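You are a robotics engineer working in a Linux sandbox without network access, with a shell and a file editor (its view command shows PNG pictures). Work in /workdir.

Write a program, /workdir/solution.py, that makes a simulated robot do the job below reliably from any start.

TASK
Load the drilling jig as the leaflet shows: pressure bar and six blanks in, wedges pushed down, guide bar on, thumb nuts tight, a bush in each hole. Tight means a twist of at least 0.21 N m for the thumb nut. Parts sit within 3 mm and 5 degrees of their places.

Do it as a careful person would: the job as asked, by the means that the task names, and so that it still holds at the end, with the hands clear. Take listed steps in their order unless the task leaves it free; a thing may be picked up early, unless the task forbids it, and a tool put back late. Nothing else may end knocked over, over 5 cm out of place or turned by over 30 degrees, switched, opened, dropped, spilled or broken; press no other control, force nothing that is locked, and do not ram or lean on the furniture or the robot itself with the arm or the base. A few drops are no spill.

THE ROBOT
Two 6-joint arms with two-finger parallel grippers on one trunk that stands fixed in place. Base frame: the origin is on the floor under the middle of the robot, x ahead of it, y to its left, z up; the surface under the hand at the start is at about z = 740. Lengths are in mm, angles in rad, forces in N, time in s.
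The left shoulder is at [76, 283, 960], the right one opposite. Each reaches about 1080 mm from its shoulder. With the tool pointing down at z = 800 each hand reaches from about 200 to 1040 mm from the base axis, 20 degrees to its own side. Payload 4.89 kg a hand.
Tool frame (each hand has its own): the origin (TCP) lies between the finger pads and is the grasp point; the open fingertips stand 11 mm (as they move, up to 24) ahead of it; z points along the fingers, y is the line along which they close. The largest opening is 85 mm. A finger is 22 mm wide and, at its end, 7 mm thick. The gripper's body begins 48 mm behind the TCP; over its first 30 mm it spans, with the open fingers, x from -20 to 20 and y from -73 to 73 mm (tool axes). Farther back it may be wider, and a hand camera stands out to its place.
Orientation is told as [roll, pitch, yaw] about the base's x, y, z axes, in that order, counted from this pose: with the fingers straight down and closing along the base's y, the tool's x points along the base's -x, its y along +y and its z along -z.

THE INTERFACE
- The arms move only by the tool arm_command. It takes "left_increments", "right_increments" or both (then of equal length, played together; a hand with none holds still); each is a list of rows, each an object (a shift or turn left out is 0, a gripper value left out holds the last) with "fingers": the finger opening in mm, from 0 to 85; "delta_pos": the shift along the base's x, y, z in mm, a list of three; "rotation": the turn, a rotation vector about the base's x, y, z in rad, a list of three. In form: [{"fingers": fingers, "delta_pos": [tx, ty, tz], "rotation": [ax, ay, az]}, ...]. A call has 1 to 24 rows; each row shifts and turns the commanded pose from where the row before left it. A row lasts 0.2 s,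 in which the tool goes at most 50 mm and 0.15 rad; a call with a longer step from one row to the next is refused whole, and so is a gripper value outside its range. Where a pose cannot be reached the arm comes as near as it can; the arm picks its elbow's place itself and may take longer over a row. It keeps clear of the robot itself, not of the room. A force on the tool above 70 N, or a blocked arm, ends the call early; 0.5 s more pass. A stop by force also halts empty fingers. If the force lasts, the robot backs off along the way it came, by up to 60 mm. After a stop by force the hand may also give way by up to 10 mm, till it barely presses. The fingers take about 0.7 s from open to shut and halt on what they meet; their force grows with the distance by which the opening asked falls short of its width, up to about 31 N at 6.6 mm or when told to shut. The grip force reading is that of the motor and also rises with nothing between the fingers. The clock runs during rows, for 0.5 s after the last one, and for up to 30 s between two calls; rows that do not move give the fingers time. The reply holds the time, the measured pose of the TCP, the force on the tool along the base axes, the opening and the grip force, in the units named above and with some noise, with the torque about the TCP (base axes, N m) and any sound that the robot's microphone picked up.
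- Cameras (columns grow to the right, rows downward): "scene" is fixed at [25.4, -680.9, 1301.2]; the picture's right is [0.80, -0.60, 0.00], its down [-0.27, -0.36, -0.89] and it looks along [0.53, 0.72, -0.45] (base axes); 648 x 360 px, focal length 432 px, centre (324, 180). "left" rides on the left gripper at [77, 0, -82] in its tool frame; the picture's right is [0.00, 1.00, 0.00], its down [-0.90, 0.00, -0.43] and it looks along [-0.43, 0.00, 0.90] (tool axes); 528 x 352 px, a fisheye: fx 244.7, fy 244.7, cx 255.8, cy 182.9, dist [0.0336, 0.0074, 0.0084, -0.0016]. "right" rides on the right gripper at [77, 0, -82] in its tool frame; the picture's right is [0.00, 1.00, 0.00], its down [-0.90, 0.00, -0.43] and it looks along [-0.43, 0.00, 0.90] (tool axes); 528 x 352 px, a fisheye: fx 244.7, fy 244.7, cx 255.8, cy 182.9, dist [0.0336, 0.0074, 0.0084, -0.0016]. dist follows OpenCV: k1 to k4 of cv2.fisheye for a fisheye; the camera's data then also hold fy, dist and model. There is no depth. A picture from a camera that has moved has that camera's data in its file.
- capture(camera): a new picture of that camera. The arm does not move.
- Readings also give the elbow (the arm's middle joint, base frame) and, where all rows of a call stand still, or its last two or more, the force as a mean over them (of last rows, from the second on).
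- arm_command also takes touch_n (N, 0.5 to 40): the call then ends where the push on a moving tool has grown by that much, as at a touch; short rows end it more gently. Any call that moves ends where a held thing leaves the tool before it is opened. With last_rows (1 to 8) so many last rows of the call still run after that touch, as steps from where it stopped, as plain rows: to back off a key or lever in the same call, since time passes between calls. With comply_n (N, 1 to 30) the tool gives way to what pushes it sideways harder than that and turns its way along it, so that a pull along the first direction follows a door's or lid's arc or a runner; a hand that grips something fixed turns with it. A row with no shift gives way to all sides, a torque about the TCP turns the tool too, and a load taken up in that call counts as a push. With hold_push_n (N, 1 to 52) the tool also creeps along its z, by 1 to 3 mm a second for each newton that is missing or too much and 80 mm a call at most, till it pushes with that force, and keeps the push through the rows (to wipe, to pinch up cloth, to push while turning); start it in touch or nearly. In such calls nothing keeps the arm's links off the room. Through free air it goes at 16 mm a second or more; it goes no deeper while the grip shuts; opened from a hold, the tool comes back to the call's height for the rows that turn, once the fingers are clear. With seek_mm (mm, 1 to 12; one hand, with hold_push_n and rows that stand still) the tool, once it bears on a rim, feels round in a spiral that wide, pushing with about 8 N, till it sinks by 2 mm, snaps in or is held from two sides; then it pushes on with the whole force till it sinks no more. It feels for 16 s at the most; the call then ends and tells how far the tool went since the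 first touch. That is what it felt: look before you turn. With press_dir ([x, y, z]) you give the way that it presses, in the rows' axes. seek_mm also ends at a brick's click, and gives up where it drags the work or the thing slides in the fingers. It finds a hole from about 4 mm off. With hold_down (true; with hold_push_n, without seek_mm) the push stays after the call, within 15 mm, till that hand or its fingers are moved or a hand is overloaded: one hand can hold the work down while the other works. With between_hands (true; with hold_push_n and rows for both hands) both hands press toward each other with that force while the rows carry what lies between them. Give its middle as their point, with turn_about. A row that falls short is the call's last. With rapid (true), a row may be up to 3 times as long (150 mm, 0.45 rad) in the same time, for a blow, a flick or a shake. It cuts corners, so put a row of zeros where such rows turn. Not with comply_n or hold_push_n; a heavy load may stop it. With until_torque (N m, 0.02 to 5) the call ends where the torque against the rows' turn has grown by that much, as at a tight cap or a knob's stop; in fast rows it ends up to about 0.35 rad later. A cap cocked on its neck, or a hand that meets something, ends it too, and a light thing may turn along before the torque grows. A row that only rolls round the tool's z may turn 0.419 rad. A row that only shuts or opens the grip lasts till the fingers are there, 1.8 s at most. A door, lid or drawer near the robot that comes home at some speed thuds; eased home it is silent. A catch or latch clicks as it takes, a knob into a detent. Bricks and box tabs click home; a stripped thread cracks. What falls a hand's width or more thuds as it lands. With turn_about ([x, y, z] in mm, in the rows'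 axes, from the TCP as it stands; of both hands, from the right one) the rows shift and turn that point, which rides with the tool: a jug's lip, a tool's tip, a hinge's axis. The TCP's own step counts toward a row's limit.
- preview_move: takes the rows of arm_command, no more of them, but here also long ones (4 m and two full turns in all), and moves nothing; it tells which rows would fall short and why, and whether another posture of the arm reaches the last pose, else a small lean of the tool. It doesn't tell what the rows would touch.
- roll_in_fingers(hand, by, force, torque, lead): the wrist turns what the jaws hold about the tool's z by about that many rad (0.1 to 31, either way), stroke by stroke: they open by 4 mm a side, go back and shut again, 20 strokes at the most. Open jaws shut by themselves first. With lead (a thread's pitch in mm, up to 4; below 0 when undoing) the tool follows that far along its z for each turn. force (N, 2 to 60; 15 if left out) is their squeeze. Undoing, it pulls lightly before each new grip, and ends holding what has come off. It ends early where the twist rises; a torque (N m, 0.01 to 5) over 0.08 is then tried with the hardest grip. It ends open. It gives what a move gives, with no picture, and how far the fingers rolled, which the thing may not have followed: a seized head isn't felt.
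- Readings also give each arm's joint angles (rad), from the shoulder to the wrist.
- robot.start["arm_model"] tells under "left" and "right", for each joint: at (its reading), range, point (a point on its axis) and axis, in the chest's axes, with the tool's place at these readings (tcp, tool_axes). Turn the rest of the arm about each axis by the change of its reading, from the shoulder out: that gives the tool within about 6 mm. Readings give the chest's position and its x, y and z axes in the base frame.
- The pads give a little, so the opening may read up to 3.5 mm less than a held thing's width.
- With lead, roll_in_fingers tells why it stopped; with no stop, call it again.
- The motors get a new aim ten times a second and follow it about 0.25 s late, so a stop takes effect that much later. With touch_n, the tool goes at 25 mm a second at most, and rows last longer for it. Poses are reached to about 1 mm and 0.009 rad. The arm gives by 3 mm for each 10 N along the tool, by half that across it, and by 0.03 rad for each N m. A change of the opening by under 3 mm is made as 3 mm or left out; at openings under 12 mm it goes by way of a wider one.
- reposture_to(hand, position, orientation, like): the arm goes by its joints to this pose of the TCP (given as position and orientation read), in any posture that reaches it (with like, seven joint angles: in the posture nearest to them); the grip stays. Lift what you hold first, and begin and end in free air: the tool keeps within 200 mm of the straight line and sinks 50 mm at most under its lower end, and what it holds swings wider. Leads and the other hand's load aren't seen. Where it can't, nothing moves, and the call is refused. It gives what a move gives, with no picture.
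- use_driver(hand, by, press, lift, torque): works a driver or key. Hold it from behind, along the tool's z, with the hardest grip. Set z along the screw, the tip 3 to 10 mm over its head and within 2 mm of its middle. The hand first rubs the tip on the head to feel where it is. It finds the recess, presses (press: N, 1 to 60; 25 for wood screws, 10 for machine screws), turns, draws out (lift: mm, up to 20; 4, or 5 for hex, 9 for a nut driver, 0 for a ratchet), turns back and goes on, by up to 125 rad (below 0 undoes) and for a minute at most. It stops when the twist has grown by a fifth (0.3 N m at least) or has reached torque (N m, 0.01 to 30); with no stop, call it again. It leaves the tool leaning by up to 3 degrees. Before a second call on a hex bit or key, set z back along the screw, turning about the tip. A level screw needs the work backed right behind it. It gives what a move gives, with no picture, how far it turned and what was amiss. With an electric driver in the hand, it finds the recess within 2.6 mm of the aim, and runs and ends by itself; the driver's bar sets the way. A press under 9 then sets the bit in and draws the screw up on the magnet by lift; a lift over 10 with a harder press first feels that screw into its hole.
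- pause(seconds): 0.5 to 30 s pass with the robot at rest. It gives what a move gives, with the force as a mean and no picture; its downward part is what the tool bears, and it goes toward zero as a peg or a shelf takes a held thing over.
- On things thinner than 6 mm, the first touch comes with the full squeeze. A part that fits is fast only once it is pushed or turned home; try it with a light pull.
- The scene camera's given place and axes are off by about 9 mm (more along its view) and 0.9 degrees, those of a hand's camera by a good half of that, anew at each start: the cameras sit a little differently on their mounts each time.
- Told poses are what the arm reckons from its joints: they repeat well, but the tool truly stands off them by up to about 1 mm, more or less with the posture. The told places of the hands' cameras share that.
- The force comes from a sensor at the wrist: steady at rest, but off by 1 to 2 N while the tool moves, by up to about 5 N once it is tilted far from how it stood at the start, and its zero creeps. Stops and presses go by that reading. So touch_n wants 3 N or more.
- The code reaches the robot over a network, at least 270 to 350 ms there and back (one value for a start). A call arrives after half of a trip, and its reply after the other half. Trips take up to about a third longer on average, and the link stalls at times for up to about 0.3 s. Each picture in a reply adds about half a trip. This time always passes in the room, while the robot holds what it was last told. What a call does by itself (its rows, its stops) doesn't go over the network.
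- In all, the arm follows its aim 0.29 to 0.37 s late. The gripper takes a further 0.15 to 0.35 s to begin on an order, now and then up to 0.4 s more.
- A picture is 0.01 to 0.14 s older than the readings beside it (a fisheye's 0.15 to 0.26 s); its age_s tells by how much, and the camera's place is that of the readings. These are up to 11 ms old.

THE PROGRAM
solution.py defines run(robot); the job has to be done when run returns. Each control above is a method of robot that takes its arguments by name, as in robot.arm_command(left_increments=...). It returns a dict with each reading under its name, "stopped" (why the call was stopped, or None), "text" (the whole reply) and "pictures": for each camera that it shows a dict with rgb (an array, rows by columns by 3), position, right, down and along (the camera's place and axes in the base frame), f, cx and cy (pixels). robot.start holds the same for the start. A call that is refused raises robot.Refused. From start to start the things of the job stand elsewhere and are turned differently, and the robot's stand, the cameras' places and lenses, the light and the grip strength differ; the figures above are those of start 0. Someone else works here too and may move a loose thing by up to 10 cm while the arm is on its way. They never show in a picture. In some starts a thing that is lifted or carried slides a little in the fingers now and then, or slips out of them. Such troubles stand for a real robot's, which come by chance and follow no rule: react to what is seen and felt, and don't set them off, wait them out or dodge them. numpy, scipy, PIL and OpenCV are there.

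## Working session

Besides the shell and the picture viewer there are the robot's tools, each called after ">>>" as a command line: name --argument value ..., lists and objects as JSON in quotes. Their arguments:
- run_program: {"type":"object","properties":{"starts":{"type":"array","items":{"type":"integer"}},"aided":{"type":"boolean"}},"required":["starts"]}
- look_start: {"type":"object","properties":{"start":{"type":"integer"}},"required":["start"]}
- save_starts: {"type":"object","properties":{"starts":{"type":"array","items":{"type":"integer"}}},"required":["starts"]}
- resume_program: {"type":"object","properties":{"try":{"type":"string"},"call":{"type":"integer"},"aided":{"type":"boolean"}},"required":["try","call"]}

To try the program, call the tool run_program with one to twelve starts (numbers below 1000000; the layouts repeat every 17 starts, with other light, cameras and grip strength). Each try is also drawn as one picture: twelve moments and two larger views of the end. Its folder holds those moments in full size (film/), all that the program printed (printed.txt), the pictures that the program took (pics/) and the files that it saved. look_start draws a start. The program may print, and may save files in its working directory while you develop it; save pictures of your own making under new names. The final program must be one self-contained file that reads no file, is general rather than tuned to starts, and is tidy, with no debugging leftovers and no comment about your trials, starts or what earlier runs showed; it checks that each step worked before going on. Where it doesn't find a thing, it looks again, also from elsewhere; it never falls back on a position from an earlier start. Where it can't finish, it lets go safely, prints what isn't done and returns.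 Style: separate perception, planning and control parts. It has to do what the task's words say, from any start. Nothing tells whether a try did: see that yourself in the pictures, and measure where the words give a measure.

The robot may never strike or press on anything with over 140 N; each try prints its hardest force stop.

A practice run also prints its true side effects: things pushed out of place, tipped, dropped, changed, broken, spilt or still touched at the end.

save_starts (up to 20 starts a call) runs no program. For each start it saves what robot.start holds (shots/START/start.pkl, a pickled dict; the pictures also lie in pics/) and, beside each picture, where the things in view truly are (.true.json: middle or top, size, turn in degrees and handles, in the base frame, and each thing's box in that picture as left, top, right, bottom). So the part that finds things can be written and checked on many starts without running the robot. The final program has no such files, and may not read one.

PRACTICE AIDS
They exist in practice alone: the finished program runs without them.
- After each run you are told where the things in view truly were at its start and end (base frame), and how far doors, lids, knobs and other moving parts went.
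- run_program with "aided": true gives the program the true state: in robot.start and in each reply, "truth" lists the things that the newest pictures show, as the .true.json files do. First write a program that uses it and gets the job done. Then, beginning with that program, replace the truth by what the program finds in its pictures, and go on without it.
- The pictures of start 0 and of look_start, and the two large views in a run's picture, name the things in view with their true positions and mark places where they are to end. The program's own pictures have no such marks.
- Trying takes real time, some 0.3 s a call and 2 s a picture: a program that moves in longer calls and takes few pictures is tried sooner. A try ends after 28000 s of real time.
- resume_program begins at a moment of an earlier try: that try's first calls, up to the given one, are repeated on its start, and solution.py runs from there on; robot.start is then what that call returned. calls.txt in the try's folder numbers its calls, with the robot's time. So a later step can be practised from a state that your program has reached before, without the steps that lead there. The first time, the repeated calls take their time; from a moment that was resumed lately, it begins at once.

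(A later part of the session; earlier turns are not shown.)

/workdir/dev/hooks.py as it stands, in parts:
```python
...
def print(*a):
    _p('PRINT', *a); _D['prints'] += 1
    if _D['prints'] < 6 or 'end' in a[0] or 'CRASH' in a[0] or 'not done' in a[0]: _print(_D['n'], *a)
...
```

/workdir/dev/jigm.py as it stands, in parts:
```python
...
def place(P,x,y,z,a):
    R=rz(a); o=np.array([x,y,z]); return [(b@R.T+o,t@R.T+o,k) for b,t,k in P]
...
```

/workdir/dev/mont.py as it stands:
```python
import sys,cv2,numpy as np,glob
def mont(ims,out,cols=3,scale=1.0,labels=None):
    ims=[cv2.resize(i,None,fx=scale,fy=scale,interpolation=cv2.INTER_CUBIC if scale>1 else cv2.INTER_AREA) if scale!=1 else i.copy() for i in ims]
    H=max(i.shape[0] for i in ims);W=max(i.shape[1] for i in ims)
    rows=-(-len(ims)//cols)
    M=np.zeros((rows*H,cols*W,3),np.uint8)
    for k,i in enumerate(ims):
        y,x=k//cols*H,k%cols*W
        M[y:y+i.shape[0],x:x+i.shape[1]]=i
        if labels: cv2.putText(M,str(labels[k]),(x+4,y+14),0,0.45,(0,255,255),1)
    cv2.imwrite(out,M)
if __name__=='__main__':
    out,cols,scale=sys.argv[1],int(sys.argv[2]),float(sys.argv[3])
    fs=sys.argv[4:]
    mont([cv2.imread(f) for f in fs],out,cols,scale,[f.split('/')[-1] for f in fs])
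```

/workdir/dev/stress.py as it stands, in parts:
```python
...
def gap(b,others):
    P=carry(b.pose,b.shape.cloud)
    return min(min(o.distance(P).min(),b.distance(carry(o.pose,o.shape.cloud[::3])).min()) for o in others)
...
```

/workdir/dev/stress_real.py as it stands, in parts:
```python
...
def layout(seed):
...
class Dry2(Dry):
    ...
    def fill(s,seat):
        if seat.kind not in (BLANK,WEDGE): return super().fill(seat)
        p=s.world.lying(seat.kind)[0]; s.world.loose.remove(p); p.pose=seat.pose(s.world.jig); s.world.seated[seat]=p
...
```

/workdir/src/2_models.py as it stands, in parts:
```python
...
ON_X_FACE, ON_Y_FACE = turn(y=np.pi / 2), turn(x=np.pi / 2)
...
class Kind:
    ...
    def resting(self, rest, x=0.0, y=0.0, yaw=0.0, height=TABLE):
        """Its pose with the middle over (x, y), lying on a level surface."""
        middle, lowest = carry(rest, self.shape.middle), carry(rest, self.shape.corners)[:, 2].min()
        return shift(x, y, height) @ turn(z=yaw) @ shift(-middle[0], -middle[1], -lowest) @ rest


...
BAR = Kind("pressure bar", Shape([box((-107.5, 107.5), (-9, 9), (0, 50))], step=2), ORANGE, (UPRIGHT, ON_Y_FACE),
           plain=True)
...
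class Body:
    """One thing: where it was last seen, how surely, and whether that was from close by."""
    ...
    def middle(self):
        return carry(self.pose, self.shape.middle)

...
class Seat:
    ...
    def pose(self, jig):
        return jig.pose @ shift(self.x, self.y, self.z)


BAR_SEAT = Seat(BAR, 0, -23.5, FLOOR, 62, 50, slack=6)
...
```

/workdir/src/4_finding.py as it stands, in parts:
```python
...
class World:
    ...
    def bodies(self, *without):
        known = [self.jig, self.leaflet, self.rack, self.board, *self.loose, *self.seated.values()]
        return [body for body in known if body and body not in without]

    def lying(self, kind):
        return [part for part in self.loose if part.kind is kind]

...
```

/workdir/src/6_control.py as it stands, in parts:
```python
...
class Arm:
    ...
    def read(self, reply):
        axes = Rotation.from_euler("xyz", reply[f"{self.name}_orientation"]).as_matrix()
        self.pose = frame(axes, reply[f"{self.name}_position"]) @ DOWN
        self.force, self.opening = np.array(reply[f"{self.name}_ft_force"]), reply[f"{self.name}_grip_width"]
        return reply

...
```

```bash
cd /workdir && cat src/7_*.py
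```

```text
# ======================================================================================
# The job
# ======================================================================================

ATTEMPTS, MOVES = 5, 6      # the tries at a step, and the moves of a part within one
LIFT = 35.0                 # a part is lifted this far gently
TIGHT, THREAD = 0.37, 1.25  # the twist asked for on a thumb nut (N m), and its thread's pitch
PUSHES = (24, 34, 44)       # the pushes on a wedge or a bush, till it is down

SURVEY = {"right": ((500, -400), (700, -400), (680, -150), (500, -150)),
          "left": ((500, 350), (680, 350), (680, 120), (500, 120))}
# Attitudes of the hand for looking at something: yaw, and lean about the base's x and y.
ALL_ROUND = ((1.57, 0, 0), (0, 0.4, 0), (0, 0, -0.45), (0, 0, 0), (0, -0.4, 0), (-1.57, 0, 0))
SIDES = ((1.57, 0, -0.3), (0, 0, -0.4), (-1.57, 0, -0.3))
CLOSER = ((1.57, 0, 0), (0, 0, 0), (-1.57, 0, 0))
# Where a part is tried, along and across the jig, till it goes in.
DODGES = ((0, 0), (1.2, 0), (-1.2, 0), (0, -1.3), (0, 1.3), (3.2, 0), (-3.2, 0),
          (1.8, 1.5), (-1.8, -1.5), (-1.8, 1.5), (1.8, -1.5))


class Job:
    def __init__(self, robot):
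        self.left, self.right = Arm(robot, "left"), Arm(robot, "right")
        self.arms = (self.right, self.left)
        self.world = World()

    # ---- getting about ----

    def travel(self, arm, goal, opening=None):
        """Takes a hand, with what it holds, over everything to the goal; the other one makes room."""
        for other in self.arms:
            if other is not arm and np.linalg.norm(other.aim[:3, 3] - other.home[:3, 3]) > 20:
                self._travel(other, other.home)
        self._travel(arm, goal, opening)

    def _travel(self, arm, goal, opening=None):
        load = carry(arm.held, arm.part.shape.cloud) if arm.part else None
        up, *rest = route(arm.reach, arm.aim, goal, max(arm.opening, opening or 0), self.world.bodies(), load)
        if opening is not None and up[2, 3] > arm.aim[2, 3] + 1:
            arm.go(up)
        arm.go(up, *rest, opening=opening)

    # ---- looking ----

    def look_from(self, arm, poses):
        views = []
        for pose in poses:
            self.travel(arm, pose, 85)
            views.append(arm.look())
        return views

    def survey(self, arm, yaw=0.0):
        return self.look_from(arm, [pointing((x, y, TABLE + 320), yaw) for x, y in SURVEY[arm.name]])

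    def look_at(self, arm, target, distance, attitudes):
        for distance in (distance, distance + 50, distance + 100):
            poses = looks_at(arm.reach, arm.camera.mount, target, distance, attitudes, self.world.bodies())
            if len(poses) > len(attitudes) / 2:
                break
        return self.look_from(arm, poses)

    def find_fixture(self, kind, views, count, least):
        """Finds a fixture in the views, or else in new ones from other sides."""
        doubt = (4, 4, 0, 0, 0, 0.03) if all(view.camera.calibrated for view in views) else (8, 8, 7, 0, 0, 0.03)
        for yaw in (None, 1.2, -1.2):
            if yaw:
                views = [view for arm in self.arms for view in self.survey(arm, yaw)]
            body = find_fixture(kind, views, doubt, count, self.world.bodies())
            if body.score > least:
                return body
        raise Trouble(f"the {kind.name} is not to be found")

    def take_stock(self):
        """Finds everything on the bench, and the true places of the hands' cameras."""
        world = self.world = World()
        self._travel(self.left, self.left.home)
        right, left = (self.survey(arm) for arm in self.arms)
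        world.jig = self.find_fixture(JIG, right, 4, 0.33)
        world.leaflet = self.find_fixture(LEAFLET, right, 4, 0.4)
        views = right + left
        for arm, own in ((self.left, left), (self.right, right)):
            close = self.look_at(arm, carry(world.jig.pose, (0, -10, 60)), 280, ALL_ROUND)
            world.jig = calibrate(arm.camera, own, close, world.jig)
            if world.jig.score < 0.35:
                raise Trouble(f"the {arm.name} camera does not make out the jig")
            views += close
        world.leaflet = fit_body(world.leaflet, views, (8, 8, 0, 0, 0, 0.02), [world.jig])
        world.leaflet.pose[2, 3] = TABLE
        world.rack = self.find_fixture(RACK, views, 2, 0.35)
        world.loose = find_racked(world.rack, views, [world.jig])
        world.board = self.find_fixture(BOARD, views, 2, 0.45)
        world.find_parts(views)

    def search_near(self, arm, kind, place, span=140, attitudes=CLOSER):
        views = self.look_at(arm, np.r_[place[:2], TABLE + 10], 200 + span * 0.7, attitudes)
        self.world.find_again(kind, views, [(value - span, value + span) for value in place[:2]], checked=True)

    def search_everywhere(self, kind):
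        """Looks for what is missing of a kind: on the jig, all over the bench, on the board and on the rack."""
        world = self.world
        self.search_near(self.right, kind, world.jig.middle, 170, ALL_ROUND)
        for yaw in (0.0, 1.4, -1.4):
            if world.missing(kind):
                world.find_again(kind, [view for arm in self.arms for view in self.survey(arm, yaw)], BENCH)
        for fixture in (world.board, world.rack):
            if world.missing(kind):
                self.search_near(self.arms_for(fixture)[0], kind, fixture.middle, 110, ALL_ROUND)
        if not world.lying(kind):
            raise Trouble(f"no {kind.name} is to be found")

    def sits(self, arm, seat):
        """Looks whether a part is at its seat, from where the hand is and then from other sides."""
        view = arm.look()
        self.world.refit_jig(view)
        return (self.world.shows_seated(seat, [view])
                or self.world.shows_seated(seat, self.look_at(arm, self.world.seated[seat].middle, 200, SIDES)))

    # ---- handling a part ----

    def arms_for(self, part):
        return self.arms[::-1] if self.world.racked(part) or part.middle[1] > 170 else self.arms

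    def plan(self, parts, ways):
        """A part that one of the ways can move, with the arm, the move and its maker; those on the bench last."""
        for part in sorted(parts, key=lambda part: (part.middle[2] < TABLE + 20, -part.score)):
            for (planner, make), arm in itertools.product(ways, self.arms_for(part)):
                move = planner(arm.reach, arm.camera.mount, part, self.world.bodies(part))
                if move:
                    return part, arm, move, make
        return None

    def move_one(self, parts, *ways):
        """Moves one of the parts in one of the ways, or else into the open. Tells whether there was room to.

        If it is gone, or if it is not yet sure how one of them lies, it looks for that instead.
        """
        for part in parts:
            if not (part.upright or part.checked):
                self.search_near(self.arms_for(part)[0], part.kind, part.middle, 30)
                return True
        planned = self.plan(parts, (*ways, (plan_setting_down, self.put_aside), (plan_drag, self.drag)))
        if not planned:
            return False
        part, arm, move, make = planned
        if self.pick(arm, part, move):
            make(arm, move)
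        else:
            self.world.loose.remove(part)
            self.search_near(arm, part.kind, part.middle)
        return True

    def clear_round_jig(self):
        """Brings into the open what the loaded jig would leave no room to grip."""
        reaches = [arm.reach for arm in self.arms]
        for kind in (GUIDE, NUT, BUSH):
            if self.world.missing(kind):
                self.search_everywhere(kind)
            for _ in range(2 * MOVES):
                if not self.move_one([part for part in self.world.lying(kind)
                                      if hemmed_in(reaches, self.right.camera.mount, part, self.world)]):
                    break

    def pick(self, arm, part, move):
        """Looks at a part from close by, if need be from other sides, and grips it. Tells whether it was there."""
        grip, opening, planned, others = move.grip, move.pick.opening, part.pose, self.world.bodies(part)
        tool = move.pick.pose @ grip.tool
        hover = hover_over(arm.reach, tool, opening, self.world.bodies())
        hidden = not in_sight(tool, grip.width, hover @ arm.camera.mount, others)
        views = self.look_at(arm, part.middle, 200, CLOSER) if hidden else []
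        self.travel(arm, hover, opening)
        if not self.world.refit_part(part, views + [arm.look()]):
            return False
        tool = part.pose @ inverse(planned) @ tool
        if hand_room(arm.reach, tool, opening, others) < 0.5:
            raise Trouble(f"the {part.kind.name} lies nearer to something than it seemed")
        arm.go(shift(z=arm.aim[2, 3] - tool[2, 3] - 8) @ tool)
        if arm.feel(tool, touch=4) and arm.pose[2, 3] > tool[2, 3] + 3:
            arm.rise(hover[2, 3] - arm.aim[2, 3], step=12)
            return False
        x, _, z = (inverse(arm.pose) @ tool)[:3, 3]
        self.world.loose.remove(part)
        arm.take(part, shift(x, 0, z) @ inverse(grip.tool), grip.width)
        return True

    def sight_load(self, arm):
        """Sees how the part lies between the pads. Gives the view."""
        view = arm.look()
        held, support = fit_held(arm.part.kind, arm.held, view, self.world.bodies())
        if support > SEEN:
            arm.held = held
        arm.part.pose = view.tool @ arm.held
        return view

    def leave(self, arm, pose, opening):
        """Lets go of a part that is on the bench at this pose."""
        kind = arm.let_go(opening).kind
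        self.world.loose.append(Body(kind, pose, score=1.0, checked=kind is BAR))
        arm.rise(50, step=10)

    def set_down(self, arm, goal, opening):
        """Stands or lays what the hand holds on the bench."""
        self.travel(arm, shift(z=45) @ goal @ inverse(arm.held))
        self.sight_load(arm)
        tool = goal @ inverse(arm.held)
        arm.go(shift(z=10) @ tool, step=12)
        arm.feel(shift(z=-4) @ tool, touch=3, step=1.2)
        self.leave(arm, goal, opening)

    def lift_out(self, arm, height=LIFT):
        if not arm.lift(height):
            raise Trouble(f"the {arm.part.kind.name} is stuck")

    def put_aside(self, arm, move):
        self.lift_out(arm)
        self.set_down(arm, move.place.pose, move.place.opening)

    def drag(self, arm, move):
        arm.feel(shift(*(move.place.pose - move.pick.pose)[:3, 3] + (0, 0, 1)) @ arm.aim, touch=15)
        self.leave(arm, shift(z=-1) @ arm.pose @ arm.held, move.place.opening)

    # ---- putting a part in ----

    def height_over(self, arm, seat):
        """How far the held part's middle is over where it would be in its seat."""
        middle = seat.kind.shape.middle
        return carry(arm.pose @ arm.held, middle)[2] - carry(seat.pose(self.world.jig), middle)[2]

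    def feel_for_stop(self, arm, tool):
        """Dips one end of the pressure bar and slides it up to its stop. Gives the tool's true place."""
        jig, dip = self.world.jig.pose, STOP_TOP - FLOOR - 7
        corner = BAR_SEAT.pose(self.world.jig) @ shift(x=BAR.shape.size[0] / 2)

        def dipped(x, z):
            return nudge(tool, (x, 0, z, 0, 0.07, 0), corner)

        arm.go(dipped(-4, BAR_SEAT.mouth + 4))
        arm.feel(dipped(-4, dip), step=3)
        if arm.pose[2, 3] > dipped(-4, dip)[2, 3] + 3 or not arm.feel(dipped(7, dip), touch=3.5, step=0.5):
            return tool
        found = (arm.pose - dipped(0, dip))[:3, 3] @ jig[:3, 0]
        tool = nudge(tool, (found - 0.6, 0, 0, 0, 0, 0), jig)
        arm.play(arm.reach.between(arm.aim, shift(z=dip - 3) @ tool, 1))
        return tool

    def sink(self, arm, seat):
        """Feels straight down to the seat from where the part is. Tells whether it is in."""
        arm.feel(shift(z=-3 - self.height_over(arm, seat)) @ arm.pose, touch=seat.touch, step=2)
        return self.height_over(arm, seat) < seat.slack

    def rub_onto_studs(self, arm, seat):
        """Rubs the guide bar about on the studs' tips, in ever wider loops, till it has sunk over both."""
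        along, across = self.world.jig.pose[:3, :2].T
        for sway in (2.5, 3.5, 4.5, 5.5, 6.5, 6.5):
            arm.rub([shift(*min(sway, 4.5) * np.cos(angle) * along + sway * np.sin(angle) * across) @ arm.aim
                     for angle in np.linspace(0, 2 * np.pi, 17)] + [arm.aim])
            if self.height_over(arm, seat) < 7:
                break
        return self.sink(arm, seat)

    def twist_home(self, arm, seat, tool):
        """Twists a bush that sticks in its hole to and fro, as far as the hand has room, till it is down."""
        def turned(pose, angle):
            return nudge(pose, (0, 0, 0, 0, 0, angle), shift(*(tool @ arm.held)[:3, 3]))

        def is_clear(angle):
            pose = turned(shift(z=1) @ tool, angle)
            return arm.reach.can(pose) and hand_room(arm.reach, pose, arm.width + 5, self.world.bodies()) > 1

        now = 0.0
        for most in (0.5, -0.5, 1.0, -1.0):
            angle = max(itertools.takewhile(is_clear, np.linspace(0, most, 6)[1:]), key=abs, default=0.0)
            arm.rub([turned(arm.aim, part) for part in np.linspace(0, angle - now, 17)])
            now = angle
            if self.height_over(arm, seat) < 2.5:
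                break
        return self.sink(arm, seat)

    def lower(self, arm, seat, tool):
        """Feels the held part's way down to where the tool would have it seated. Tells whether it is in."""
        if seat is GUIDE_SEAT:
            return self.rub_onto_studs(arm, seat)
        arm.feel(shift(z=-3) @ tool, touch=seat.touch, step=2)
        if seat.kind is NUT and not arm.seek(5):
            return False
        if seat.kind is BUSH and 2.5 < self.height_over(arm, seat) < SHANK - 1:
            return self.twist_home(arm, seat, tool)
        return self.height_over(arm, seat) < seat.slack

    def insert(self, arm, seat, likeness):
        """Brings the held part over its seat, sights both, and tries it there and round about."""
        def tool_at(dodge=(0, 0)):
            return seat.pose(self.world.jig) @ shift(*dodge) @ likeness @ inverse(arm.held)

        self.travel(arm, shift(z=seat.entry) @ tool_at())
        for dodge in DODGES:
            self.world.refit_jig(self.sight_load(arm), arm.part)
            tool = tool_at(dodge)
            if seat is BAR_SEAT:
                tool = self.feel_for_stop(arm, tool)
            else:
                arm.go(shift(z=seat.mouth + 5) @ tool, step=12)
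            if self.lower(arm, seat, tool):
                return
            self.lift_out(arm, seat.entry - self.height_over(arm, seat))
        raise Trouble(f"the {seat.kind.name} does not go in")

    def tighten(self, arm):
        """Runs the nut between the fingers down its stud till it is tight, which leaves the hand open."""
        if not any(arm.screw(TIGHT, THREAD) for _ in range(6)):
            raise Trouble("a thumb nut does not get tight")
        arm.part = None

    def put_in(self, seat, arm, move):
        """Puts the held part into its seat and leaves it there. If it is then not seen there, it is sought."""
        world, part, opening = self.world, arm.part, move.place.opening
        if arm.lift(LIFT):
            self.insert(arm, seat, inverse(seat.pose(world.jig)) @ move.place.pose)
        elif not (world.stands_in(part, seat)
                  and self.lower(arm, seat, shift(z=-self.height_over(arm, seat)) @ arm.aim)):
            raise Trouble(f"the {seat.kind.name} is stuck")
        if hand_room(arm.reach, shift(z=2) @ arm.pose, opening, world.bodies()) < 1:
            opening = arm.width + 4.5
        if seat.kind is NUT:
            self.tighten(arm)
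        else:
            arm.let_go(opening)
        part.pose = shift(z=max(self.height_over(arm, seat), 0) * (seat.kind is WEDGE)) @ seat.pose(world.jig)
        world.seated[seat] = part
        arm.rise(50, step=12)
        if seat.kind is not WEDGE and not self.sits(arm, seat):
            self.search_near(arm, seat.kind, world.seated.pop(seat).middle)

    def fill(self, seat):
        """Gets a part into a seat, if need be by way of an open place."""
        most_lean = 1.0 if seat.kind in (BLANK, WEDGE) else 0.1
        for _ in range(MOVES):
            if not self.world.lying(seat.kind):
                self.search_everywhere(seat.kind)
            to_seat = partial(plan_move, goals=[seat.pose(self.world.jig)], most_lean=most_lean)
            if not self.move_one(self.world.parts_for(seat), (to_seat, partial(self.put_in, seat))):
                raise Trouble(f"there is no room to grip the {seat.kind.name}")
            if seat in self.world.seated:
                return
        raise Trouble(f"the {seat.kind.name} is not to be brought to the jig")

    def recover(self):
        """Gets the hands empty and clear after a step that did not work."""
        for arm in self.arms:
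            if arm.part and arm.holds() and arm.lift(LIFT):
                part = replace(arm.part, pose=arm.pose @ arm.held)
                spot = free_spot(arm.reach, part, self.world.bodies())
                self.set_down(arm, part.kind.resting(frame(part.pose[:3, :3]), *spot), arm.width + 10)
            elif arm.part:
                part = arm.let_go(min(max(arm.opening, arm.width) + 8, 85))
                arm.rise(40, step=12)
                self.search_near(arm, part.kind, part.middle)

    # ---- pushing things home ----

    def poke_over(self, point, quarters, height, *touched):
        """Brings shut fingertips over a point. Gives the arm, and the pose that has them at the point."""
        for arm in self.arms[::-1]:
            tool = plan_poke(arm.reach, self.world.jig, point, quarters, self.world.bodies(*touched))
            if arm.reach.can(shift(z=CROSSING - point[2]) @ tool):
                self.travel(arm, shift(z=height) @ tool, 0)
                return arm, tool
        raise Trouble("the jig is out of reach")

    def close_up_bar(self):
        """Pushes the pressure bar up to the blanks, which opens the notches for the wedges."""
        jig = self.world.jig
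        arm, tool = self.poke_over(carry(jig.pose, (0, -50, FLOOR + 20)), (1,), 45)
        if arm.feel(tool) or not arm.feel(nudge(tool, (0, 20, 0, 0, 0, 0), jig.pose), touch=10, step=1):
            raise Trouble("the pressure bar is not felt where it should be")
        arm.go(tool, shift(z=45) @ tool, step=12)
        self.world.seated[BAR_SEAT].pose = jig.pose @ shift(0, -20.5, FLOOR)

    def push_down(self, seat, leeway):
        """Pushes a part down with the shut fingertips, and feels whether it ends within the leeway of its place."""
        part, place = self.world.seated[seat], seat.pose(self.world.jig)
        arm, tool = self.poke_over(carry(place, (0, 0, part.shape.size[2])), range(4), seat.slack + 10, part)
        height = np.inf
        if arm.feel(shift(z=-8) @ tool, step=2):
            for force in PUSHES:
                if height > 0.8 and arm.press(force):
                    height = arm.pose[2, 3] - tool[2, 3]
        arm.rise(50, step=12)
        if height > leeway:
            raise Trouble(f"a {part.kind.name} does not go down")
        part.pose = shift(z=height) @ place

    # ---- the whole ----

    def inspect(self):
        """Looks the loaded jig over; a nut or bush that is not home is put in again."""
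        arm, world = self.right, self.world
        views = self.look_at(arm, carry(world.jig.pose, (0, -20, 100)), 260, SIDES)
        for seat in SEATS:
            if seat not in world.seated:
                self.fill(seat)
            elif not (world.shows_seated(seat, views) or self.sits(arm, seat)):
                if seat.kind in (NUT, BUSH):
                    self.search_near(arm, seat.kind, world.seated.pop(seat).middle)
                raise Trouble(f"the {seat.kind.name} is not seen at its place")

    def steps(self):
        def filling(seats):
            return [(f"{seat.kind.name} in place", partial(self.fill, seat)) for seat in seats]

        def pushing(seats, leeway):
            return [(f"{seat.kind.name} pushed down", partial(self.push_down, seat, leeway)) for seat in seats]

        # Each wedge is pushed twice, since the other one's push may ease it.
        return [("things found", self.take_stock), ("room made", self.clear_round_jig),
                *filling([BAR_SEAT, *BLANK_SEATS]), ("pressure bar against the blanks", self.close_up_bar),
                *filling(WEDGE_SEATS), *pushing(WEDGE_SEATS * 2, 1.5),
                *filling([GUIDE_SEAT, *NUT_SEATS, *BUSH_SEATS]), *pushing(BUSH_SEATS, 2.5),
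                ("last look", self.inspect)]

    def attempt(self, step):
        """Tries a step a few times, each time with empty hands. Tells whether it worked."""
        for _ in range(ATTEMPTS):
            try:
                self.recover()
                step()
                return True
            except Trouble as trouble:
                print(f"trouble: {trouble}")
        return False

    def withdraw(self):
        for arm in self.arms:
            self._travel(arm, arm.home)


def run(robot):
    job = Job(robot)
    steps = job.steps()
    while steps and job.attempt(steps[0][1]):
        del steps[0]
    if not job.attempt(job.withdraw):
        steps.append(("hands clear", None))
    if steps:
        print("not done: " + ", ".join(dict.fromkeys(name for name, _ in steps)))
```

```bash
cd /workdir && cat dev/hooks.py; echo ------; cat dev/stress_real.py; echo -----; cat dev/ex_drop.py; echo ----; cat dev/startids.py; echo ----; cat dev/lib.py; ls runs | tail -50
```

```text
# ---------------- development hooks ----------------
import pickle as _pickle, time as _time, traceback as _traceback
np.set_printoptions(precision=1, suppress=True, linewidth=220)
_D = dict(n=0, truth=[], t=0, log=[], job=None, prints=0, resume=None)
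_NAMES = {'pressure bar': 'pressure bar', 'blank': 'slat blank', 'wedge': 'clamping wedge', 'guide bar': 'guide bar', 'bush': 'drill bush', 'thumb nut': 'thumb nut'}
_KINDS = {k.name: k for k in (JIG, LEAFLET, RACK, BOARD, BAR, BLANK, WEDGE, GUIDE, NUT, BUSH)}
_F = open('log.txt', 'w')
def _p(*a): _F.write(f"[{_D['n']} {_D['t']:.0f}s] " + ' '.join(map(str, a)) + '\n'); _F.flush()
_print = print
def print(*a):
    _p('PRINT', *a); _D['prints'] += 1
    if _D['prints'] < 6 or 'end' in a[0] or 'CRASH' in a[0] or 'not done' in a[0]: _print(_D['n'], *a)
class _Robot:
    def __init__(s, r):
        s._r = r; s.start = r.start; s.Refused = r.Refused
        if _D['resume']: s.start = {**_D['resume']['start'], **{k: v for k, v in r.start.items() if k != 'pictures'}}
    def __getattr__(s, name):
        f = getattr(s._r, name)
        def call(**kw):
            r = f(**kw); _D['n'] += 1; _D['t'] = r.get('time', _D['t'])
            if 'truth' in r: _D['truth'] = r['truth']
            extra = [l for l in r['text'].split('\n') if not l.startswith(('left_', 'right_', 'time', 'chest', 'stopped', 'truth')) and 'stops so far' not in l and 'joints allow' not in l] if name != 'capture' else []
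            if (r.get('stopped') and 'changed by as much' not in r['stopped']) or extra: _p('   !', name, r.get('stopped'), extra)
            return r
        return call
def _tr(body):
    T = [t for t in (_D['truth'] or []) if t['name'] == _NAMES.get(body.kind.name)]
    if not T: return ''
    t = min(T, key=lambda t: np.linalg.norm(body.middle - t['centre']))
    return f"err{body.middle - t['centre']} tilt{t['tilt']}"
def _yaw(p): return round(float(np.degrees(np.arctan2(p[1, 0], p[0, 0]))), 1)
def _hook(owner, name, after):
    f = owner[name] if isinstance(owner, dict) else getattr(owner, name)
    def g(*a, **k):
        r = f(*a, **k); after(r, *a, **k); return r
    if isinstance(owner, dict): owner[name] = g
    else: setattr(owner, name, g)
def _b(b): return b and (b.kind.name, b.pose.copy(), b.score)
def _ub(b): return b and Body(_KINDS[b[0]], b[1].copy(), b[2])
def _state(j):
    w = j.world
    return dict(fix={k: _b(getattr(w, k)) for k in ('jig', 'leaflet', 'rack', 'board')}, loose=[_b(b) for b in w.loose], first=[_b(b) for b in w.first_parts],
                seated={SEATS.index(s): _b(b) for s, b in w.seated.items()},
                arms={a.name: dict(aim=a.aim, checks=a.checks.copy(), held=a.held, width=a.width, part=_b(a.part), camera=dict(a.camera.__dict__)) for a in j.arms})
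def _restore(j, s):
    w = j.world
    for k, b in s['fix'].items(): setattr(w, k, _ub(b))
    w.loose = [_ub(b) for b in s['loose']]; w.first_parts = [_ub(b) for b in s['first']]; w.seated = {SEATS[i]: _ub(b) for i, b in s['seated'].items()}
    for a in j.arms:
        d = dict(s['arms'][a.name]); a.camera.__dict__.update(d.pop('camera')); a.part = _ub(d.pop('part')); a.__dict__.update(d)
    for hand, pic, opening in _D['resume'].get('views', []):
        v = View(dict(pic, rgb=cv2.imdecode(pic['rgb'], 1)), getattr(j, hand).camera, opening); w.first_views.append(v)
def _look(v, arm):
    v.n = _D['n']; j = _D['job']
    _D['log'].append(dict(n=v.n, hand=arm.name, opening=arm.opening, told=v.told, mount=arm.camera.mount, error=arm.camera.error, tint=arm.camera.bench_tint, truth=_D['truth'], fits=[],
                          bodies=[_b(b) for b in j.world.bodies()], held=arm.part and (arm.part.kind.name, arm.held.copy()), state=_state(j)))
    v.entry = _D['log'][-1]
_hook(Arm, 'look', _look)
def _fit(r, body, views, doubt, *a):
    if len(views) == 1 or (0 < len(views) < 4 and a[1:]):
        for v in views: v.entry['fits'].append((body.kind.name, body.pose.copy(), r.pose, r.score))
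        d = inverse(body.pose) @ r.pose
        if body.kind is not JIG: _p(f'   fit{len(views)} {body.kind.name} {r.score:.2f} d{r.middle - body.middle} r{np.degrees(rotation_vector(d[:3, :3]))} {_tr(r)}')
        else: _p(f'   jig {r.score:.2f} {r.pose[:3, 3]} {_yaw(r.pose)}')
_hook(globals(), 'fit_body', _fit)
def _held(r, kind, held, view, others):
    view.entry['fits'].append((kind.name, view.tool @ held, view.tool @ r[0], r[1]))
    pads = shift(z=fingertip(view.opening) - 8); d = inverse(pads) @ r[0] @ inverse(held) @ pads
    _p(f'   held {kind.name} {r[1]:.2f} w{view.opening} F{[a for a in _D['job'].arms if a.part][0].force} T{[a for a in _D['job'].arms if a.part][0].torque * 100}', '' if np.allclose(d, np.eye(4), atol=1e-4) else f'SLID d{d[:3, 3]} r{np.degrees(rotation_vector(d[:3, :3]))}', _tr(Body(kind, view.tool @ r[0])))
_hook(globals(), 'fit_held', _held)
_hook(globals(), 'calibrate', lambda r, cam, far, close, jig: _p(f'calibrated {len(close)} {r.score:.2f} {r.pose[:3, 3]} {_yaw(r.pose)} mount {cam.error[:3, 3]} {1000 * rotation_vector(cam.error[:3, :3])}'))
_hook(globals(), 'find_lying', lambda r, kind, *a: _p('found', kind.name, ' '.join(f'{b.score:.2f}{b.middle[:2].round()}z{b.pose[2, 2]:.0f}' for b in r)))
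_hook(globals(), 'find_racked', lambda r, *a: _p('racked', ' '.join(f'{b.kind.name[0]}{b.score:.2f}' for b in r)))
_hook(globals(), 'find_fixture', lambda r, *a: _p('fixture', r.kind.name, f'{r.score:.2f} {r.pose[:3, 3]} {_yaw(r.pose)}'))
_hook(World, 'is_foreign', lambda r, w, b: _p('   foreign', r, b.middle))
def _plan(r, job, parts, ways):
    if not r: return parts and _p('NOPLAN', [(b.kind.name, b.middle) for b in parts])
    part, arm, m, make = r; way = getattr(make, '__name__', 'seat'); a, b = m.pick.pose @ m.grip.tool, m.place.pose @ m.grip.tool
    _p(f"PLAN {part.kind.name} {make.args[0].x if way == 'seat' else ''} {arm.name} {way} from {part.middle} cost {m.grip.cost:.1f} {m.pick.cost:.1f} {m.place.cost:.1f} yaw {np.degrees(arm.reach.coordinates(a)[3]):.0f}>{np.degrees(arm.reach.coordinates(b)[3]):.0f} slant {np.degrees(slant(a)):.0f}>{np.degrees(slant(b)):.0f} open {m.pick.opening} {m.place.opening}")
_hook(Job, 'plan', _plan)
_hook(Arm, 'feel', lambda r, arm, goal, **k: _p(f'   feel {r} rest{arm.pose[:3, 3] - goal[:3, 3]} rot{np.degrees(rotation_vector(arm.pose[:3, :3] @ goal[:3, :3].T))} F{arm.force} w{arm.opening}'))
_hook(Arm, 'press', lambda r, arm, force: _p(f'   press {r} tip {arm.pose[2, 3] - fingertip(0):.1f} F{arm.force}'))
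_hook(Arm, 'screw', lambda r, arm, *a: _p(f'   screw {r} z{(arm.pose @ arm.held)[2, 3]:.1f} F{arm.force} w{arm.opening}'))
_hook(Arm, 'seek', lambda r, arm, *a: _p(f'   seek {r} {(arm.pose @ arm.held)[:3, 3]} F{arm.force}'))
_hook(Arm, 'is_caught', lambda r, arm: _p('   CAUGHT', r))
_hook(World, 'find_in_seat', lambda r, *a: _p('   in seat', [(b.middle, round(b.score, 2)) for b in r]))
_hook(World, 'shows_seated', lambda r, w, seat, views: r or _p('   NOT SHOWN', seat.kind.name, seat.x))
_hook(Arm, 'rub', lambda r, arm, *a: _p(f'   rub {(arm.pose @ arm.held)[:3, 3]} {_yaw(arm.pose)} F{arm.force} T{arm.torque * 100}'))
def _read(r, arm, reply): arm.torque = np.array(reply[f'{arm.name}_torque'])
_hook(Arm, 'read', _read)
_hook(Job, 'feel_for_stop', lambda r, job, arm, tool: _p('   stop', (r - tool)[:3, 3]))
def _init(r, job, robot):
    _D.update(job=job)
    if _D['resume']: _restore(job, _D['resume']['state']); _D['n'] = _D['resume']['n']
_hook(Job, '__init__', _init)
_run = run
def run(robot):
    t = _time.process_time(); wrapped = _Robot(robot)
    start = {**wrapped.start, 'pictures': {k: {**p, 'rgb': None} for k, p in wrapped.start['pictures'].items()}}
    try: _run(wrapped)
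    except Exception: print('CRASH ' + _traceback.format_exc())
    print('end; cpu', round(_time.process_time() - t), 'seated', len(_D['job'].world.seated))
    _pickle.dump(_D['log'], open('log.pkl', 'wb')); _pickle.dump(start, open('start.pkl', 'wb'))
------
"""stress_real.py FIRST LAST: real layouts, a little jittered, with the guide bar and a bush always moved."""
import sys
args=list(map(int,sys.argv[1:])); sys.argv=['x']
exec(open('/workdir/dev/stress.py').read().split("if __name__")[0])
def layout(seed):
    r=np.random.default_rng(seed); B=bodies_of(seed%17); w=World()
    w.jig,w.leaflet,w.board,w.rack=(next(b for b in B if b.kind is k) for k in (JIG,LEAFLET,BOARD,RACK))
    w.loose=[b for b in B if b.kind in (BAR,BLANK,WEDGE,GUIDE,NUT,BUSH)]
    for b in w.loose: b.checked=True
    for k in (BAR,BLANK,WEDGE,GUIDE,NUT,BUSH):
        extra=-w.missing(k)
        for b in sorted(w.lying(k),key=lambda b:b.score)[:max(extra,0)]: w.loose.remove(b)
    if w.missing(BUSH): w.loose.append(Body(BUSH,BUSH.resting(UPRIGHT,400,-450),.6,True))
    return w
class Dry2(Dry):
    def __init__(s,w,seed):
        super().__init__(w); s.r=np.random.default_rng(seed); s.count={}; s.when={GUIDE:0,BUSH:s.r.integers(6),NUT:s.r.integers(2) if s.r.random()<.3 else -1,BAR:0 if s.r.random()<.3 else -1}
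    def pick(s,arm,part,move):
        n=s.count[part.kind]=s.count.get(part.kind,-1)+1; s.last=part
        if s.when.get(part.kind)==n:
            for _ in range(300):
                a,d=s.r.uniform(0,6.28),s.r.uniform(30,100); rest=part.kind.rests[2] if part.kind is BUSH and s.r.random()<.5 else UPRIGHT
                b=Body(part.kind,part.kind.resting(rest,*(part.middle[:2]+d*np.array([np.cos(a),np.sin(a)])),np.radians(yaw_of(part.pose)) if part.kind in (GUIDE,BAR) else a*7))
                if gap(b,s.world.bodies(part))>4 and b.middle[0]>330: part.pose=b.pose; s.notes.append('moved '+part.kind.name[:4]); return None
        s.moved=True
        return super().pick(arm,part,move)
    def fill(s,seat):
        if seat.kind not in (BLANK,WEDGE): return super().fill(seat)
        p=s.world.lying(seat.kind)[0]; s.world.loose.remove(p); p.pose=seat.pose(s.world.jig); s.world.seated[seat]=p
if __name__=='__main__':
  for seed in (range(*args) if len(args)==2 else args):
    j=Dry2(layout(seed),seed); t=time.time(); res='ok'
    for name,step in j.steps()[1:-1]:
        try: step()
        except Trouble as e:
            kind=next((k for k in KINDS.values() if k.name in name),None)
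            res=f'FAIL {name}: {e} '+' '.join(f'{b.middle[:2].round()} up{b.pose[2,2]:.1f} gap{gap(b,j.world.bodies(b)):.0f}' for b in j.world.lying(kind)); break
    print(seed,res,j.notes,f'{time.time()-t:.0f}s',flush=True)
-----


# drop test: lets parts fall over or near the jig, looks, and goes on without them
_R = np.random.default_rng(int(_time.time() * 1000) % 100000)
def _drop(self, kind, spread=(110, 45)):
    w = self.world
    seat = next(s for s in SEATS if s.kind is kind and s not in w.seated)
    def make(arm, move):
        arm.lift(LIFT)
        likeness = inverse(seat.pose(w.jig)) @ move.place.pose
        x, y, yaw = _R.uniform(-1, 1, 3) * (*spread, 0.5)
        goal = w.jig.pose @ shift(x, y, 0) @ turn(z=yaw) @ likeness
        load = carry(goal, kind.shape.cloud)
        z = next(z for z in range(40, 300, 5) if room(load + (0, 0, z), w.bodies()) > 17 and hand_room(arm.reach, shift(z=z) @ goal @ inverse(arm.held), 50, w.bodies()) > 10 and room(load + (0, 0, z + 30), w.bodies()) > 17)
        self.travel(arm, shift(z=z) @ goal @ inverse(arm.held))
        _p('DROP', kind.name, round(x), round(y), z, round(yaw, 2))
        part = arm.let_go(arm.width + 12); arm.rise(40)
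        self.look_at(arm, np.r_[part.middle[:2], TABLE + 10], 298, CLOSER)
        _p('ALLROUND')
        self.look_at(self.right, carry(w.jig.pose, (0, -10, 60)), 280, ALL_ROUND)
        _p('DROPPED', [(t['centre'], t['tilt']) for t in _D['truth'] if t['name'] == _NAMES[kind.name]])
        _D['dropped'] = True
    _D['dropped'] = False
    for _ in range(4):
        if not _D['dropped'] and w.lying(kind):
            self.move_one(w.lying(kind), (partial(plan_move, goals=[seat.pose(w.jig)], most_lean=0.1), make))
_steps = Job.steps
def _dsteps(self):
    S = _steps(self); names = [n for n, _ in S]
    _MODE = _MODES[_D['id']]
    upto = lambda name: S[:names.index(name)]
    if _MODE == 'bar': return upto('pressure bar in place') + [('drop', partial(_drop, self, BAR, (40, 45)))]
    if _MODE == 'guide': return upto('guide bar in place') + [('drop', partial(_drop, self, GUIDE, (70, 30)))]
    if _MODE == 'small': return upto('thumb nut in place') + [('drop', partial(_drop, self, k)) for k in [NUT] * 2 + [BUSH] * 6]
Job.steps = _dsteps
----
_IDS={201.3: 100, 379.1: 101, 523.6: 102, 302.9: 103, 38.4: 104, 334.2: 105, 447.5: 44, 392.2: 50, 234.9: 106, 353.8: 107, 377.1: 108, 330.9: 109, 349.1: 110, 382.4: 111, 307.8: 112, 273.4: 113, 227.1: 114, 497.8: 115}
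def _start_id(robot):
    k=robot.start['left_position'][0]+robot.start['right_position'][1]
    return _IDS[min(_IDS,key=lambda v:abs(v-k))]
_hook(Job,'__init__',lambda r,job,robot:_D.update(id=_start_id(robot)))
----
"""Load the program's sections into this namespace, for offline tests."""
import glob,os,pickle,sys,time
sys.path.insert(0,'/workdir/dev')
for _f in sorted(glob.glob('/workdir/src/[0-9]_*.py')): exec(compile(open(_f).read(),_f,'exec'))
from mont import mont
np.set_printoptions(precision=2,suppress=True,linewidth=200)
def survey_log(layout):
    return pickle.load(open(glob.glob(f'/workdir/runs/01[89]_start{layout+17}/log.pkl')[0],'rb'))
def tool_of(r,h): return frame(Rotation.from_euler('xyz',r[h+'_orientation']).as_matrix()@np.diag([-1.,1,-1]),r[h+'_position'])
def survey_views(k):
    L=survey_log(k); S=L[0]['state']
    cams={h:Camera(L[0]['reply']['pictures'][h],tool_of(S,h)) for h in('left','right')}
    V={h:[View(e['reply']['pictures'][h],cams[h],85) for e in L[1:] if h in e['reply']['pictures']] for h in cams}
    return L,cams,V
def yaw_of(p): return np.degrees(np.arctan2(p[1,0],p[0,0]))
def overlay(view,bodies,K=2,crop=None,others=None):
    im=cv2.resize(view.rgb[...,::-1],None,fx=K,fy=K,interpolation=cv2.INTER_CUBIC)
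    for b in bodies:
        rel=inverse(view.pose)@b.pose
        p,_,_=view.outline(b.shape,rel,[o for o in (bodies if others is None else others) if o is not b])
        for q in np.rint((view.pixels(carry(rel,p))+.5)*K-.5).astype(int): im[q[1],q[0]]=(255,0,255)
    if crop is not None:
        c=np.rint(view.project(np.array([crop[0]]))[0]).astype(int); r=crop[1]
        im=cv2.copyMakeBorder(im,*[r*K]*4,cv2.BORDER_CONSTANT); c=np.clip(c,0,[527,351]); im=im[c[1]*K:(c[1]+2*r)*K,c[0]*K:(c[0]+2*r)*K]
    return im
def survey_cal(k):
    L,cams,V=survey_views(k); C=pickle.load(open(f'/workdir/dev/cal/{k}.pkl','rb'))
    for h in cams:
        cams[h].error=C[h][1]; cams[h].calibrated=True
        for v in V[h]: v.mask_hand(); v.tints
    T={}
    for e in L:
        for t in e['reply'].get('truth',[]): T[t['name'],tuple(t['centre'])]=t
    return V['right']+V['left'],Body(JIG,C['right'][0]),list(T.values())
KINDS={k.name:k for k in(JIG,LEAFLET,RACK,BOARD,BAR,BLANK,WEDGE,GUIDE,NUT,BUSH)}
def bodies_of(k): return [Body(KINDS[n],p,s) for n,p,s in pickle.load(open(f'/workdir/dev/cal/b{k}.pkl','rb'))]
import json
def run_dir(name): return glob.glob(f'/workdir/runs/*{name}')[-1] if not os.path.isdir(name) else name
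def run_log(name):
    L=pickle.load(open(run_dir(name)+'/log.pkl','rb'))
    fs=sorted((f[:-4] for f in glob.glob(run_dir(name)+'/pics/*.png') if not os.path.basename(f).startswith('000')),key=lambda f:int(os.path.basename(f).split('_')[0]))
    for e,f in zip(L,fs[len(fs)-len(L):]): e['file']=f
    return {e['n']:e for e in L}
def view_of(name,e):
    base=e['file']
    pic=json.load(open(base+'.json')); pic['rgb']=cv2.imread(base+'.png')[...,::-1].copy()
    cam=Camera(pic,np.eye(4)); cam.mount=e['mount']; cam.error=e['error']; cam.calibrated=not np.allclose(e['error'],np.eye(4)); cam.bench_tint=e['tint']
    v=View(pic,cam,e['opening']); v.told=e['told']; v.tool=v.told@inverse(cam.mount); v.mask_hand(); return v
def known_of(e): return [Body(KINDS[n],p,s) for n,p,s in e['bodies']]
def show(name,ns,out='/tmp/o.png',K=2,crop=None,cols=2,plain=False):
    L=run_log(name); ims=[]
    for n in ns:
        e=L[n]; v=view_of(name,e); B=[Body(KINDS[k],b,s) for k,a,b,s in e['fits']]
        c=None if crop is None else (B[-1].middle,crop)
        ims.append(overlay(v,[] if plain else B,K,c))
    mont(ims,out,cols,1.0,[str(n) for n in ns])
NAMES={'pressure bar':'pressure bar','blank':'slat blank','wedge':'clamping wedge','guide bar':'guide bar','bush':'drill bush','thumb nut':'thumb nut'}
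def truth_of(e,body):
    T=[t for t in e['truth'] if t['name']==NAMES.get(body.kind.name)]
    return min(T,key=lambda t:np.linalg.norm(body.middle-t['centre'])) if T else None
054_start44
054_start50
055_start50
056_start106
056_start107
056_start108
056_start109
056_start110
056_start111
056_start112
056_start113
056_start114
056_start115
057_start106
058_start204
058_start205
058_start206
058_start207
058_start208
058_start209
058_start210
058_start211
058_start212
058_start213
059_start214
059_start215
059_start216
059_start217
059_start218
059_start219
059_start220
059_start221
059_start222
059_start223
060_start100
060_start101
060_start102
060_start103
060_start104
060_start105
060_start106
060_start107
061_start100
061_start101
061_start102
061_start103
061_start104
061_start105
061_start106
061_start107
```

```bash
cd /workdir && cat dev/stress.py; (timeout 550 python3 dev/stress_real.py 0 17 > /tmp/s1.txt 2>&1 &  timeout 550 python3 dev/stress_real.py 17 34 > /tmp/s2.txt 2>&1; wait); cat /tmp/s1.txt /tmp/s2.txt
```

```text
"""stress.py FIRST LAST: runs the job's planning on random layouts, with parts teleported."""
exec(open('/workdir/dev/lib.py').read())
S=pickle.load(open('/workdir/runs/048_start57/start.pkl','rb')); MOUNT=run_log('048_start57'); MOUNT=next(iter(MOUNT.values()))['mount']
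def gap(b,others):
    P=carry(b.pose,b.shape.cloud)
    return min(min(o.distance(P).min(),b.distance(carry(o.pose,o.shape.cloud[::3])).min()) for o in others)
def layout(seed):
    r=np.random.default_rng(seed); B=bodies_of(seed%17); w=World()
    w.jig,w.leaflet,w.board=(next(b for b in B if b.kind is k) for k in (JIG,LEAFLET,BOARD))
    jx,jy=w.jig.pose[:2,3]
    def put(kind,rest,xs,ys,yaws,least):
        while True:
            b=Body(kind,kind.resting(rest,r.uniform(*xs),r.uniform(*ys),r.uniform(*yaws)),r.uniform(.6,.9),True)
            if gap(b,w.bodies())>least and (np.hypot(*b.middle[:2])<960): return b
    w.rack=put(RACK,UPRIGHT,(480,720),(jy+200,jy+310),(1.0,2.1),3)
    if r.random()<.5: w.rack=w.rack.reversed()
    near=sorted(SLOTS,key=lambda s:(round(carry(w.rack.pose@shift(s[0],0,0),(0,0,0))[1]),carry(w.rack.pose,(*s,0))[0]))
    w.loose=[Body(WEDGE if i<2 else BLANK,w.rack.pose@shift(*s,SLOT_FLOOR),r.uniform(.4,.6)) for i,s in enumerate(near)]
    w.loose.append(put(GUIDE,UPRIGHT,(370,720),(jy-260,jy+20),(0,np.pi),6))
    w.loose.append(put(BAR,UPRIGHT,(380,640),(jy-150,jy+190),(0,np.pi),1))
    for kind,n in ((NUT,2),(BUSH,6)):
        for _ in range(n):
            i=r.choice(3,p=(.9,.03,.07)); w.loose.append(put(kind,kind.rests[i],(330,900),(-540,jy+90),(0,6.28),3 if i==2 else 8))
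    return w
MOVE={GUIDE:float(os.environ.get("M",.5)),BUSH:.6*float(os.environ.get("M",.5))}
class Fake:
    def __init__(s,name):
        s.name=name; s.reach=Reach(np.add(S['arm_model'][name]['point'][0],S['chest position'])); s.camera=type('C',(),{'mount':MOUNT}); s.part=None
        s.home=s.aim=pointing((480,400*s.reach.side,TABLE+340)); s.opening=85
    def go(s,*c,opening=None,**k): s.aim=s.pose=c[-1]; s.opening=s.opening if opening is None else opening
class Dry(Job):
    def __init__(s,w): s.left,s.right=Fake('left'),Fake('right'); s.arms=(s.right,s.left); s.world=w; s.notes=[]; s.moved=False; s.r=np.random.default_rng(int(w.rack.pose[0,3]*1000))
    def pick(s,arm,part,move):
        tool=move.pick.pose@move.grip.tool; s.last=part
        s.travel(arm,hover_over(arm.reach,tool,move.pick.opening,s.world.bodies()),move.pick.opening)
        if part.kind in (GUIDE,BUSH) and s.r.random()<MOVE[part.kind] and not s.moved:
            s.moved=True
            for _ in range(200):
                a,d=s.r.uniform(0,6.28),s.r.uniform(30,100); rest=part.kind.rests[2] if part.kind is BUSH and s.r.random()<.4 else UPRIGHT
                b=Body(part.kind,part.kind.resting(rest,*(part.middle[:2]+d*np.array([np.cos(a),np.sin(a)])),np.radians(yaw_of(part.pose)) if part.kind is GUIDE else a*7))
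                if gap(b,s.world.bodies(part))>4 and b.middle[0]>330: part.pose=b.pose; s.notes.append('moved '+part.kind.name[:4]); return True and None
        s.world.loose.remove(part); arm.part,arm.held,arm.opening=part,inverse(move.grip.tool),move.grip.width; arm.aim=shift(z=LIFT)@tool
        return True
    def search_near(s,arm,kind,place,span=140): s.world.loose.append(s.last)
    def put_aside(s,arm,move):
        s.notes.append('aside '+arm.part.kind.name[:4]); s.travel(arm,shift(z=45)@move.place.pose@move.grip.tool); s.drop(arm,move)
    def drag(s,arm,move): s.notes.append(f'DRAG {(move.place.pose-move.pick.pose)[:3,3].round()}'); s.drop(arm,move)
    def drop(s,arm,move):
        part,arm.part=arm.part,None; part.pose=move.place.pose; part.score=1; part.checked=True; s.world.loose.append(part); arm.aim=shift(z=50)@move.place.pose@move.grip.tool
    def put_in(s,seat,arm,move):
        s.travel(arm,shift(z=seat.entry)@move.place.pose@move.grip.tool)
        part,arm.part=arm.part,None; part.pose=seat.pose(s.world.jig); s.world.seated[seat]=part; arm.aim=shift(z=50)@move.place.pose@move.grip.tool
    def close_up_bar(s): s.world.seated[BAR_SEAT].pose=s.world.jig.pose@shift(0,-20.5,FLOOR)
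    def push_down(s,seat,leeway): pass
if __name__=='__main__':
  for seed in (range(int(sys.argv[1]),int(sys.argv[2])) if len(sys.argv)==3 else map(int,sys.argv[1:])):
    j=Dry(layout(seed)); t=time.time(); res='ok'
    for name,step in j.steps()[1:-1]:
        try: step()
        except Trouble as e:
            kind=next((k for k in KINDS.values() if k.name in name),None)
            res=f'FAIL {name}: {e} '+' '.join(f'{b.middle[:2].round()} up{b.pose[2,2]:.1f} gap{gap(b,j.world.bodies(b)):.0f}' for b in j.world.lying(kind)); break
    print(seed,res,j.notes,f'{time.time()-t:.0f}s',flush=True)
0 ok ['moved pres', 'moved guid', 'moved thum', 'moved bush'] 10s
1 ok ['aside bush', 'moved pres', 'moved guid', 'moved bush', 'aside bush'] 12s
2 ok ['moved guid', 'moved thum', 'moved bush', 'aside bush', 'aside bush'] 13s
3 ok ['moved guid', 'moved thum', 'moved bush', 'aside bush'] 21s
4 ok ['aside bush', 'moved guid', 'moved bush'] 13s
5 ok ['aside bush', 'moved guid', 'moved bush'] 21s
6 ok ['moved guid', 'moved bush'] 9s
7 ok ['aside bush', 'moved guid', 'moved bush', 'aside bush', 'aside bush'] 17s
8 ok ['aside bush', 'aside bush', 'moved guid', 'moved bush', 'aside bush'] 17s
9 ok ['moved guid', 'moved thum', 'aside thum', 'moved bush', 'aside bush'] 14s
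10 ok ['aside bush', 'moved guid', 'moved thum', 'moved bush'] 10s
11 ok ['moved guid', 'moved bush'] 9s
12 ok ['moved pres', 'moved guid', 'moved bush'] 10s
13 ok ['aside bush', 'aside bush', 'moved guid', 'DRAG [-15.  26.   0.]', 'moved bush', 'aside bush'] 20s
14 ok ['moved guid', 'moved bush', 'aside bush'] 12s
15 ok ['moved guid', 'moved bush'] 9s
16 ok ['moved pres', 'moved guid', 'moved bush'] 10s
17 ok ['moved guid', 'moved thum', 'aside thum', 'moved bush', 'aside bush'] 15s
18 ok ['aside bush', 'moved pres', 'moved guid', 'moved bush'] 10s
19 ok ['moved pres', 'moved guid', 'moved bush'] 8s
20 ok ['moved pres', 'moved guid', 'moved bush', 'aside bush'] 10s
21 ok ['aside bush', 'moved guid', 'moved bush'] 12s
22 ok ['aside bush', 'moved pres', 'moved guid', 'moved thum', 'moved bush', 'aside bush'] 27s
23 ok ['moved pres', 'moved guid', 'moved bush'] 8s
24 ok ['aside bush', 'moved guid', 'moved bush', 'aside bush'] 13s
25 ok ['aside bush', 'aside bush', 'moved pres', 'moved guid', 'moved thum', 'moved bush'] 16s
26 ok ['moved pres', 'moved guid', 'moved thum', 'moved bush'] 10s
27 ok ['moved bush', 'aside bush', 'moved pres', 'moved guid'] 12s
28 ok ['moved guid', 'moved bush'] 7s
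29 ok ['moved guid', 'moved bush', 'aside bush'] 21s
30 FAIL guide bar in place: there is no room to grip the guide bar [ 730. -223.] up1.0 gap5 ['moved bush', 'aside bush', 'aside bush', 'moved pres', 'moved guid'] 18s
31 ok ['moved guid', 'moved thum', 'moved bush', 'aside bush'] 23s
32 ok ['moved guid', 'moved bush', 'aside bush'] 15s
33 ok ['moved guid', 'moved bush', 'aside bush', 'aside bush'] 16s
```

```bash
cd /workdir && cat > dev/flatbar.py <<'EOF'
"""flatbar.py FIRST LAST: the pressure bar lies flat somewhere near its place."""
import sys
exec(open('/workdir/dev/stress_real.py').read().split("if __name__=='__main__':\n  for seed in (range(*args)")[0])
for seed in range(*args):
    w=layout(seed); r=np.random.default_rng(seed); j=Dry2(w,seed); j.when={}; t=time.time()
    part=w.lying(BAR)[0]; a=part.middle[:2]; b=w.jig.middle[:2]
    while True:
        p=a+(b-a)*r.random()+r.normal(size=2)*30
        body=Body(BAR,BAR.resting(ON_Y_FACE,*p,r.uniform(0,6.28)))
        if gap(body,w.bodies(part))>2: part.pose=body.pose; break
    res='ok'
    try: j.fill(BAR_SEAT)
    except Trouble as e: res=f'FAIL {e} {part.middle} up {part.pose[2,:3]} gap {gap(part,w.bodies(part)):.0f}'
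    print(seed,res,j.notes,f'{time.time()-t:.0f}s',flush=True)
EOF
(timeout 550 python3 dev/flatbar.py 0 10 > /tmp/s1.txt 2>&1 &  timeout 550 python3 dev/flatbar.py 10 20 > /tmp/s2.txt 2>&1; wait); cat /tmp/s1.txt /tmp/s2.txt
```

```text
0 ok ['aside pres', 'aside pres', 'aside pres'] 6s
1 ok ['aside pres', 'aside pres'] 2s
2 ok ['aside pres', 'aside pres'] 2s
3 ok ['aside pres', 'aside pres'] 2s
4 ok ['aside pres', 'aside pres'] 2s
5 ok ['aside pres', 'aside pres'] 1s
6 ok ['aside pres', 'aside pres'] 2s
7 ok ['aside pres', 'aside pres'] 2s
8 ok ['aside pres', 'aside pres'] 3s
9 FAIL the pressure bar is not to be brought to the jig [ 530.  -320.   850.5] up [1. 0. 0.] gap 30 ['aside pres', 'aside pres', 'aside pres', 'aside pres', 'aside pres', 'aside pres'] 10s
10 FAIL there is no room to grip the pressure bar [524.56 -38.97 749.  ] up [0. 1. 0.] gap 2 [] 5s
11 ok ['aside pres', 'aside pres'] 2s
12 ok ['aside pres', 'aside pres'] 2s
13 ok ['aside pres', 'aside pres'] 2s
14 ok ['aside pres', 'aside pres'] 2s
15 ok ['aside pres', 'aside pres'] 3s
16 ok ['aside pres', 'aside pres'] 2s
17 ok ['aside pres', 'aside pres'] 3s
18 ok ['aside pres', 'aside pres'] 3s
19 ok ['aside pres', 'aside pres'] 3s
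```

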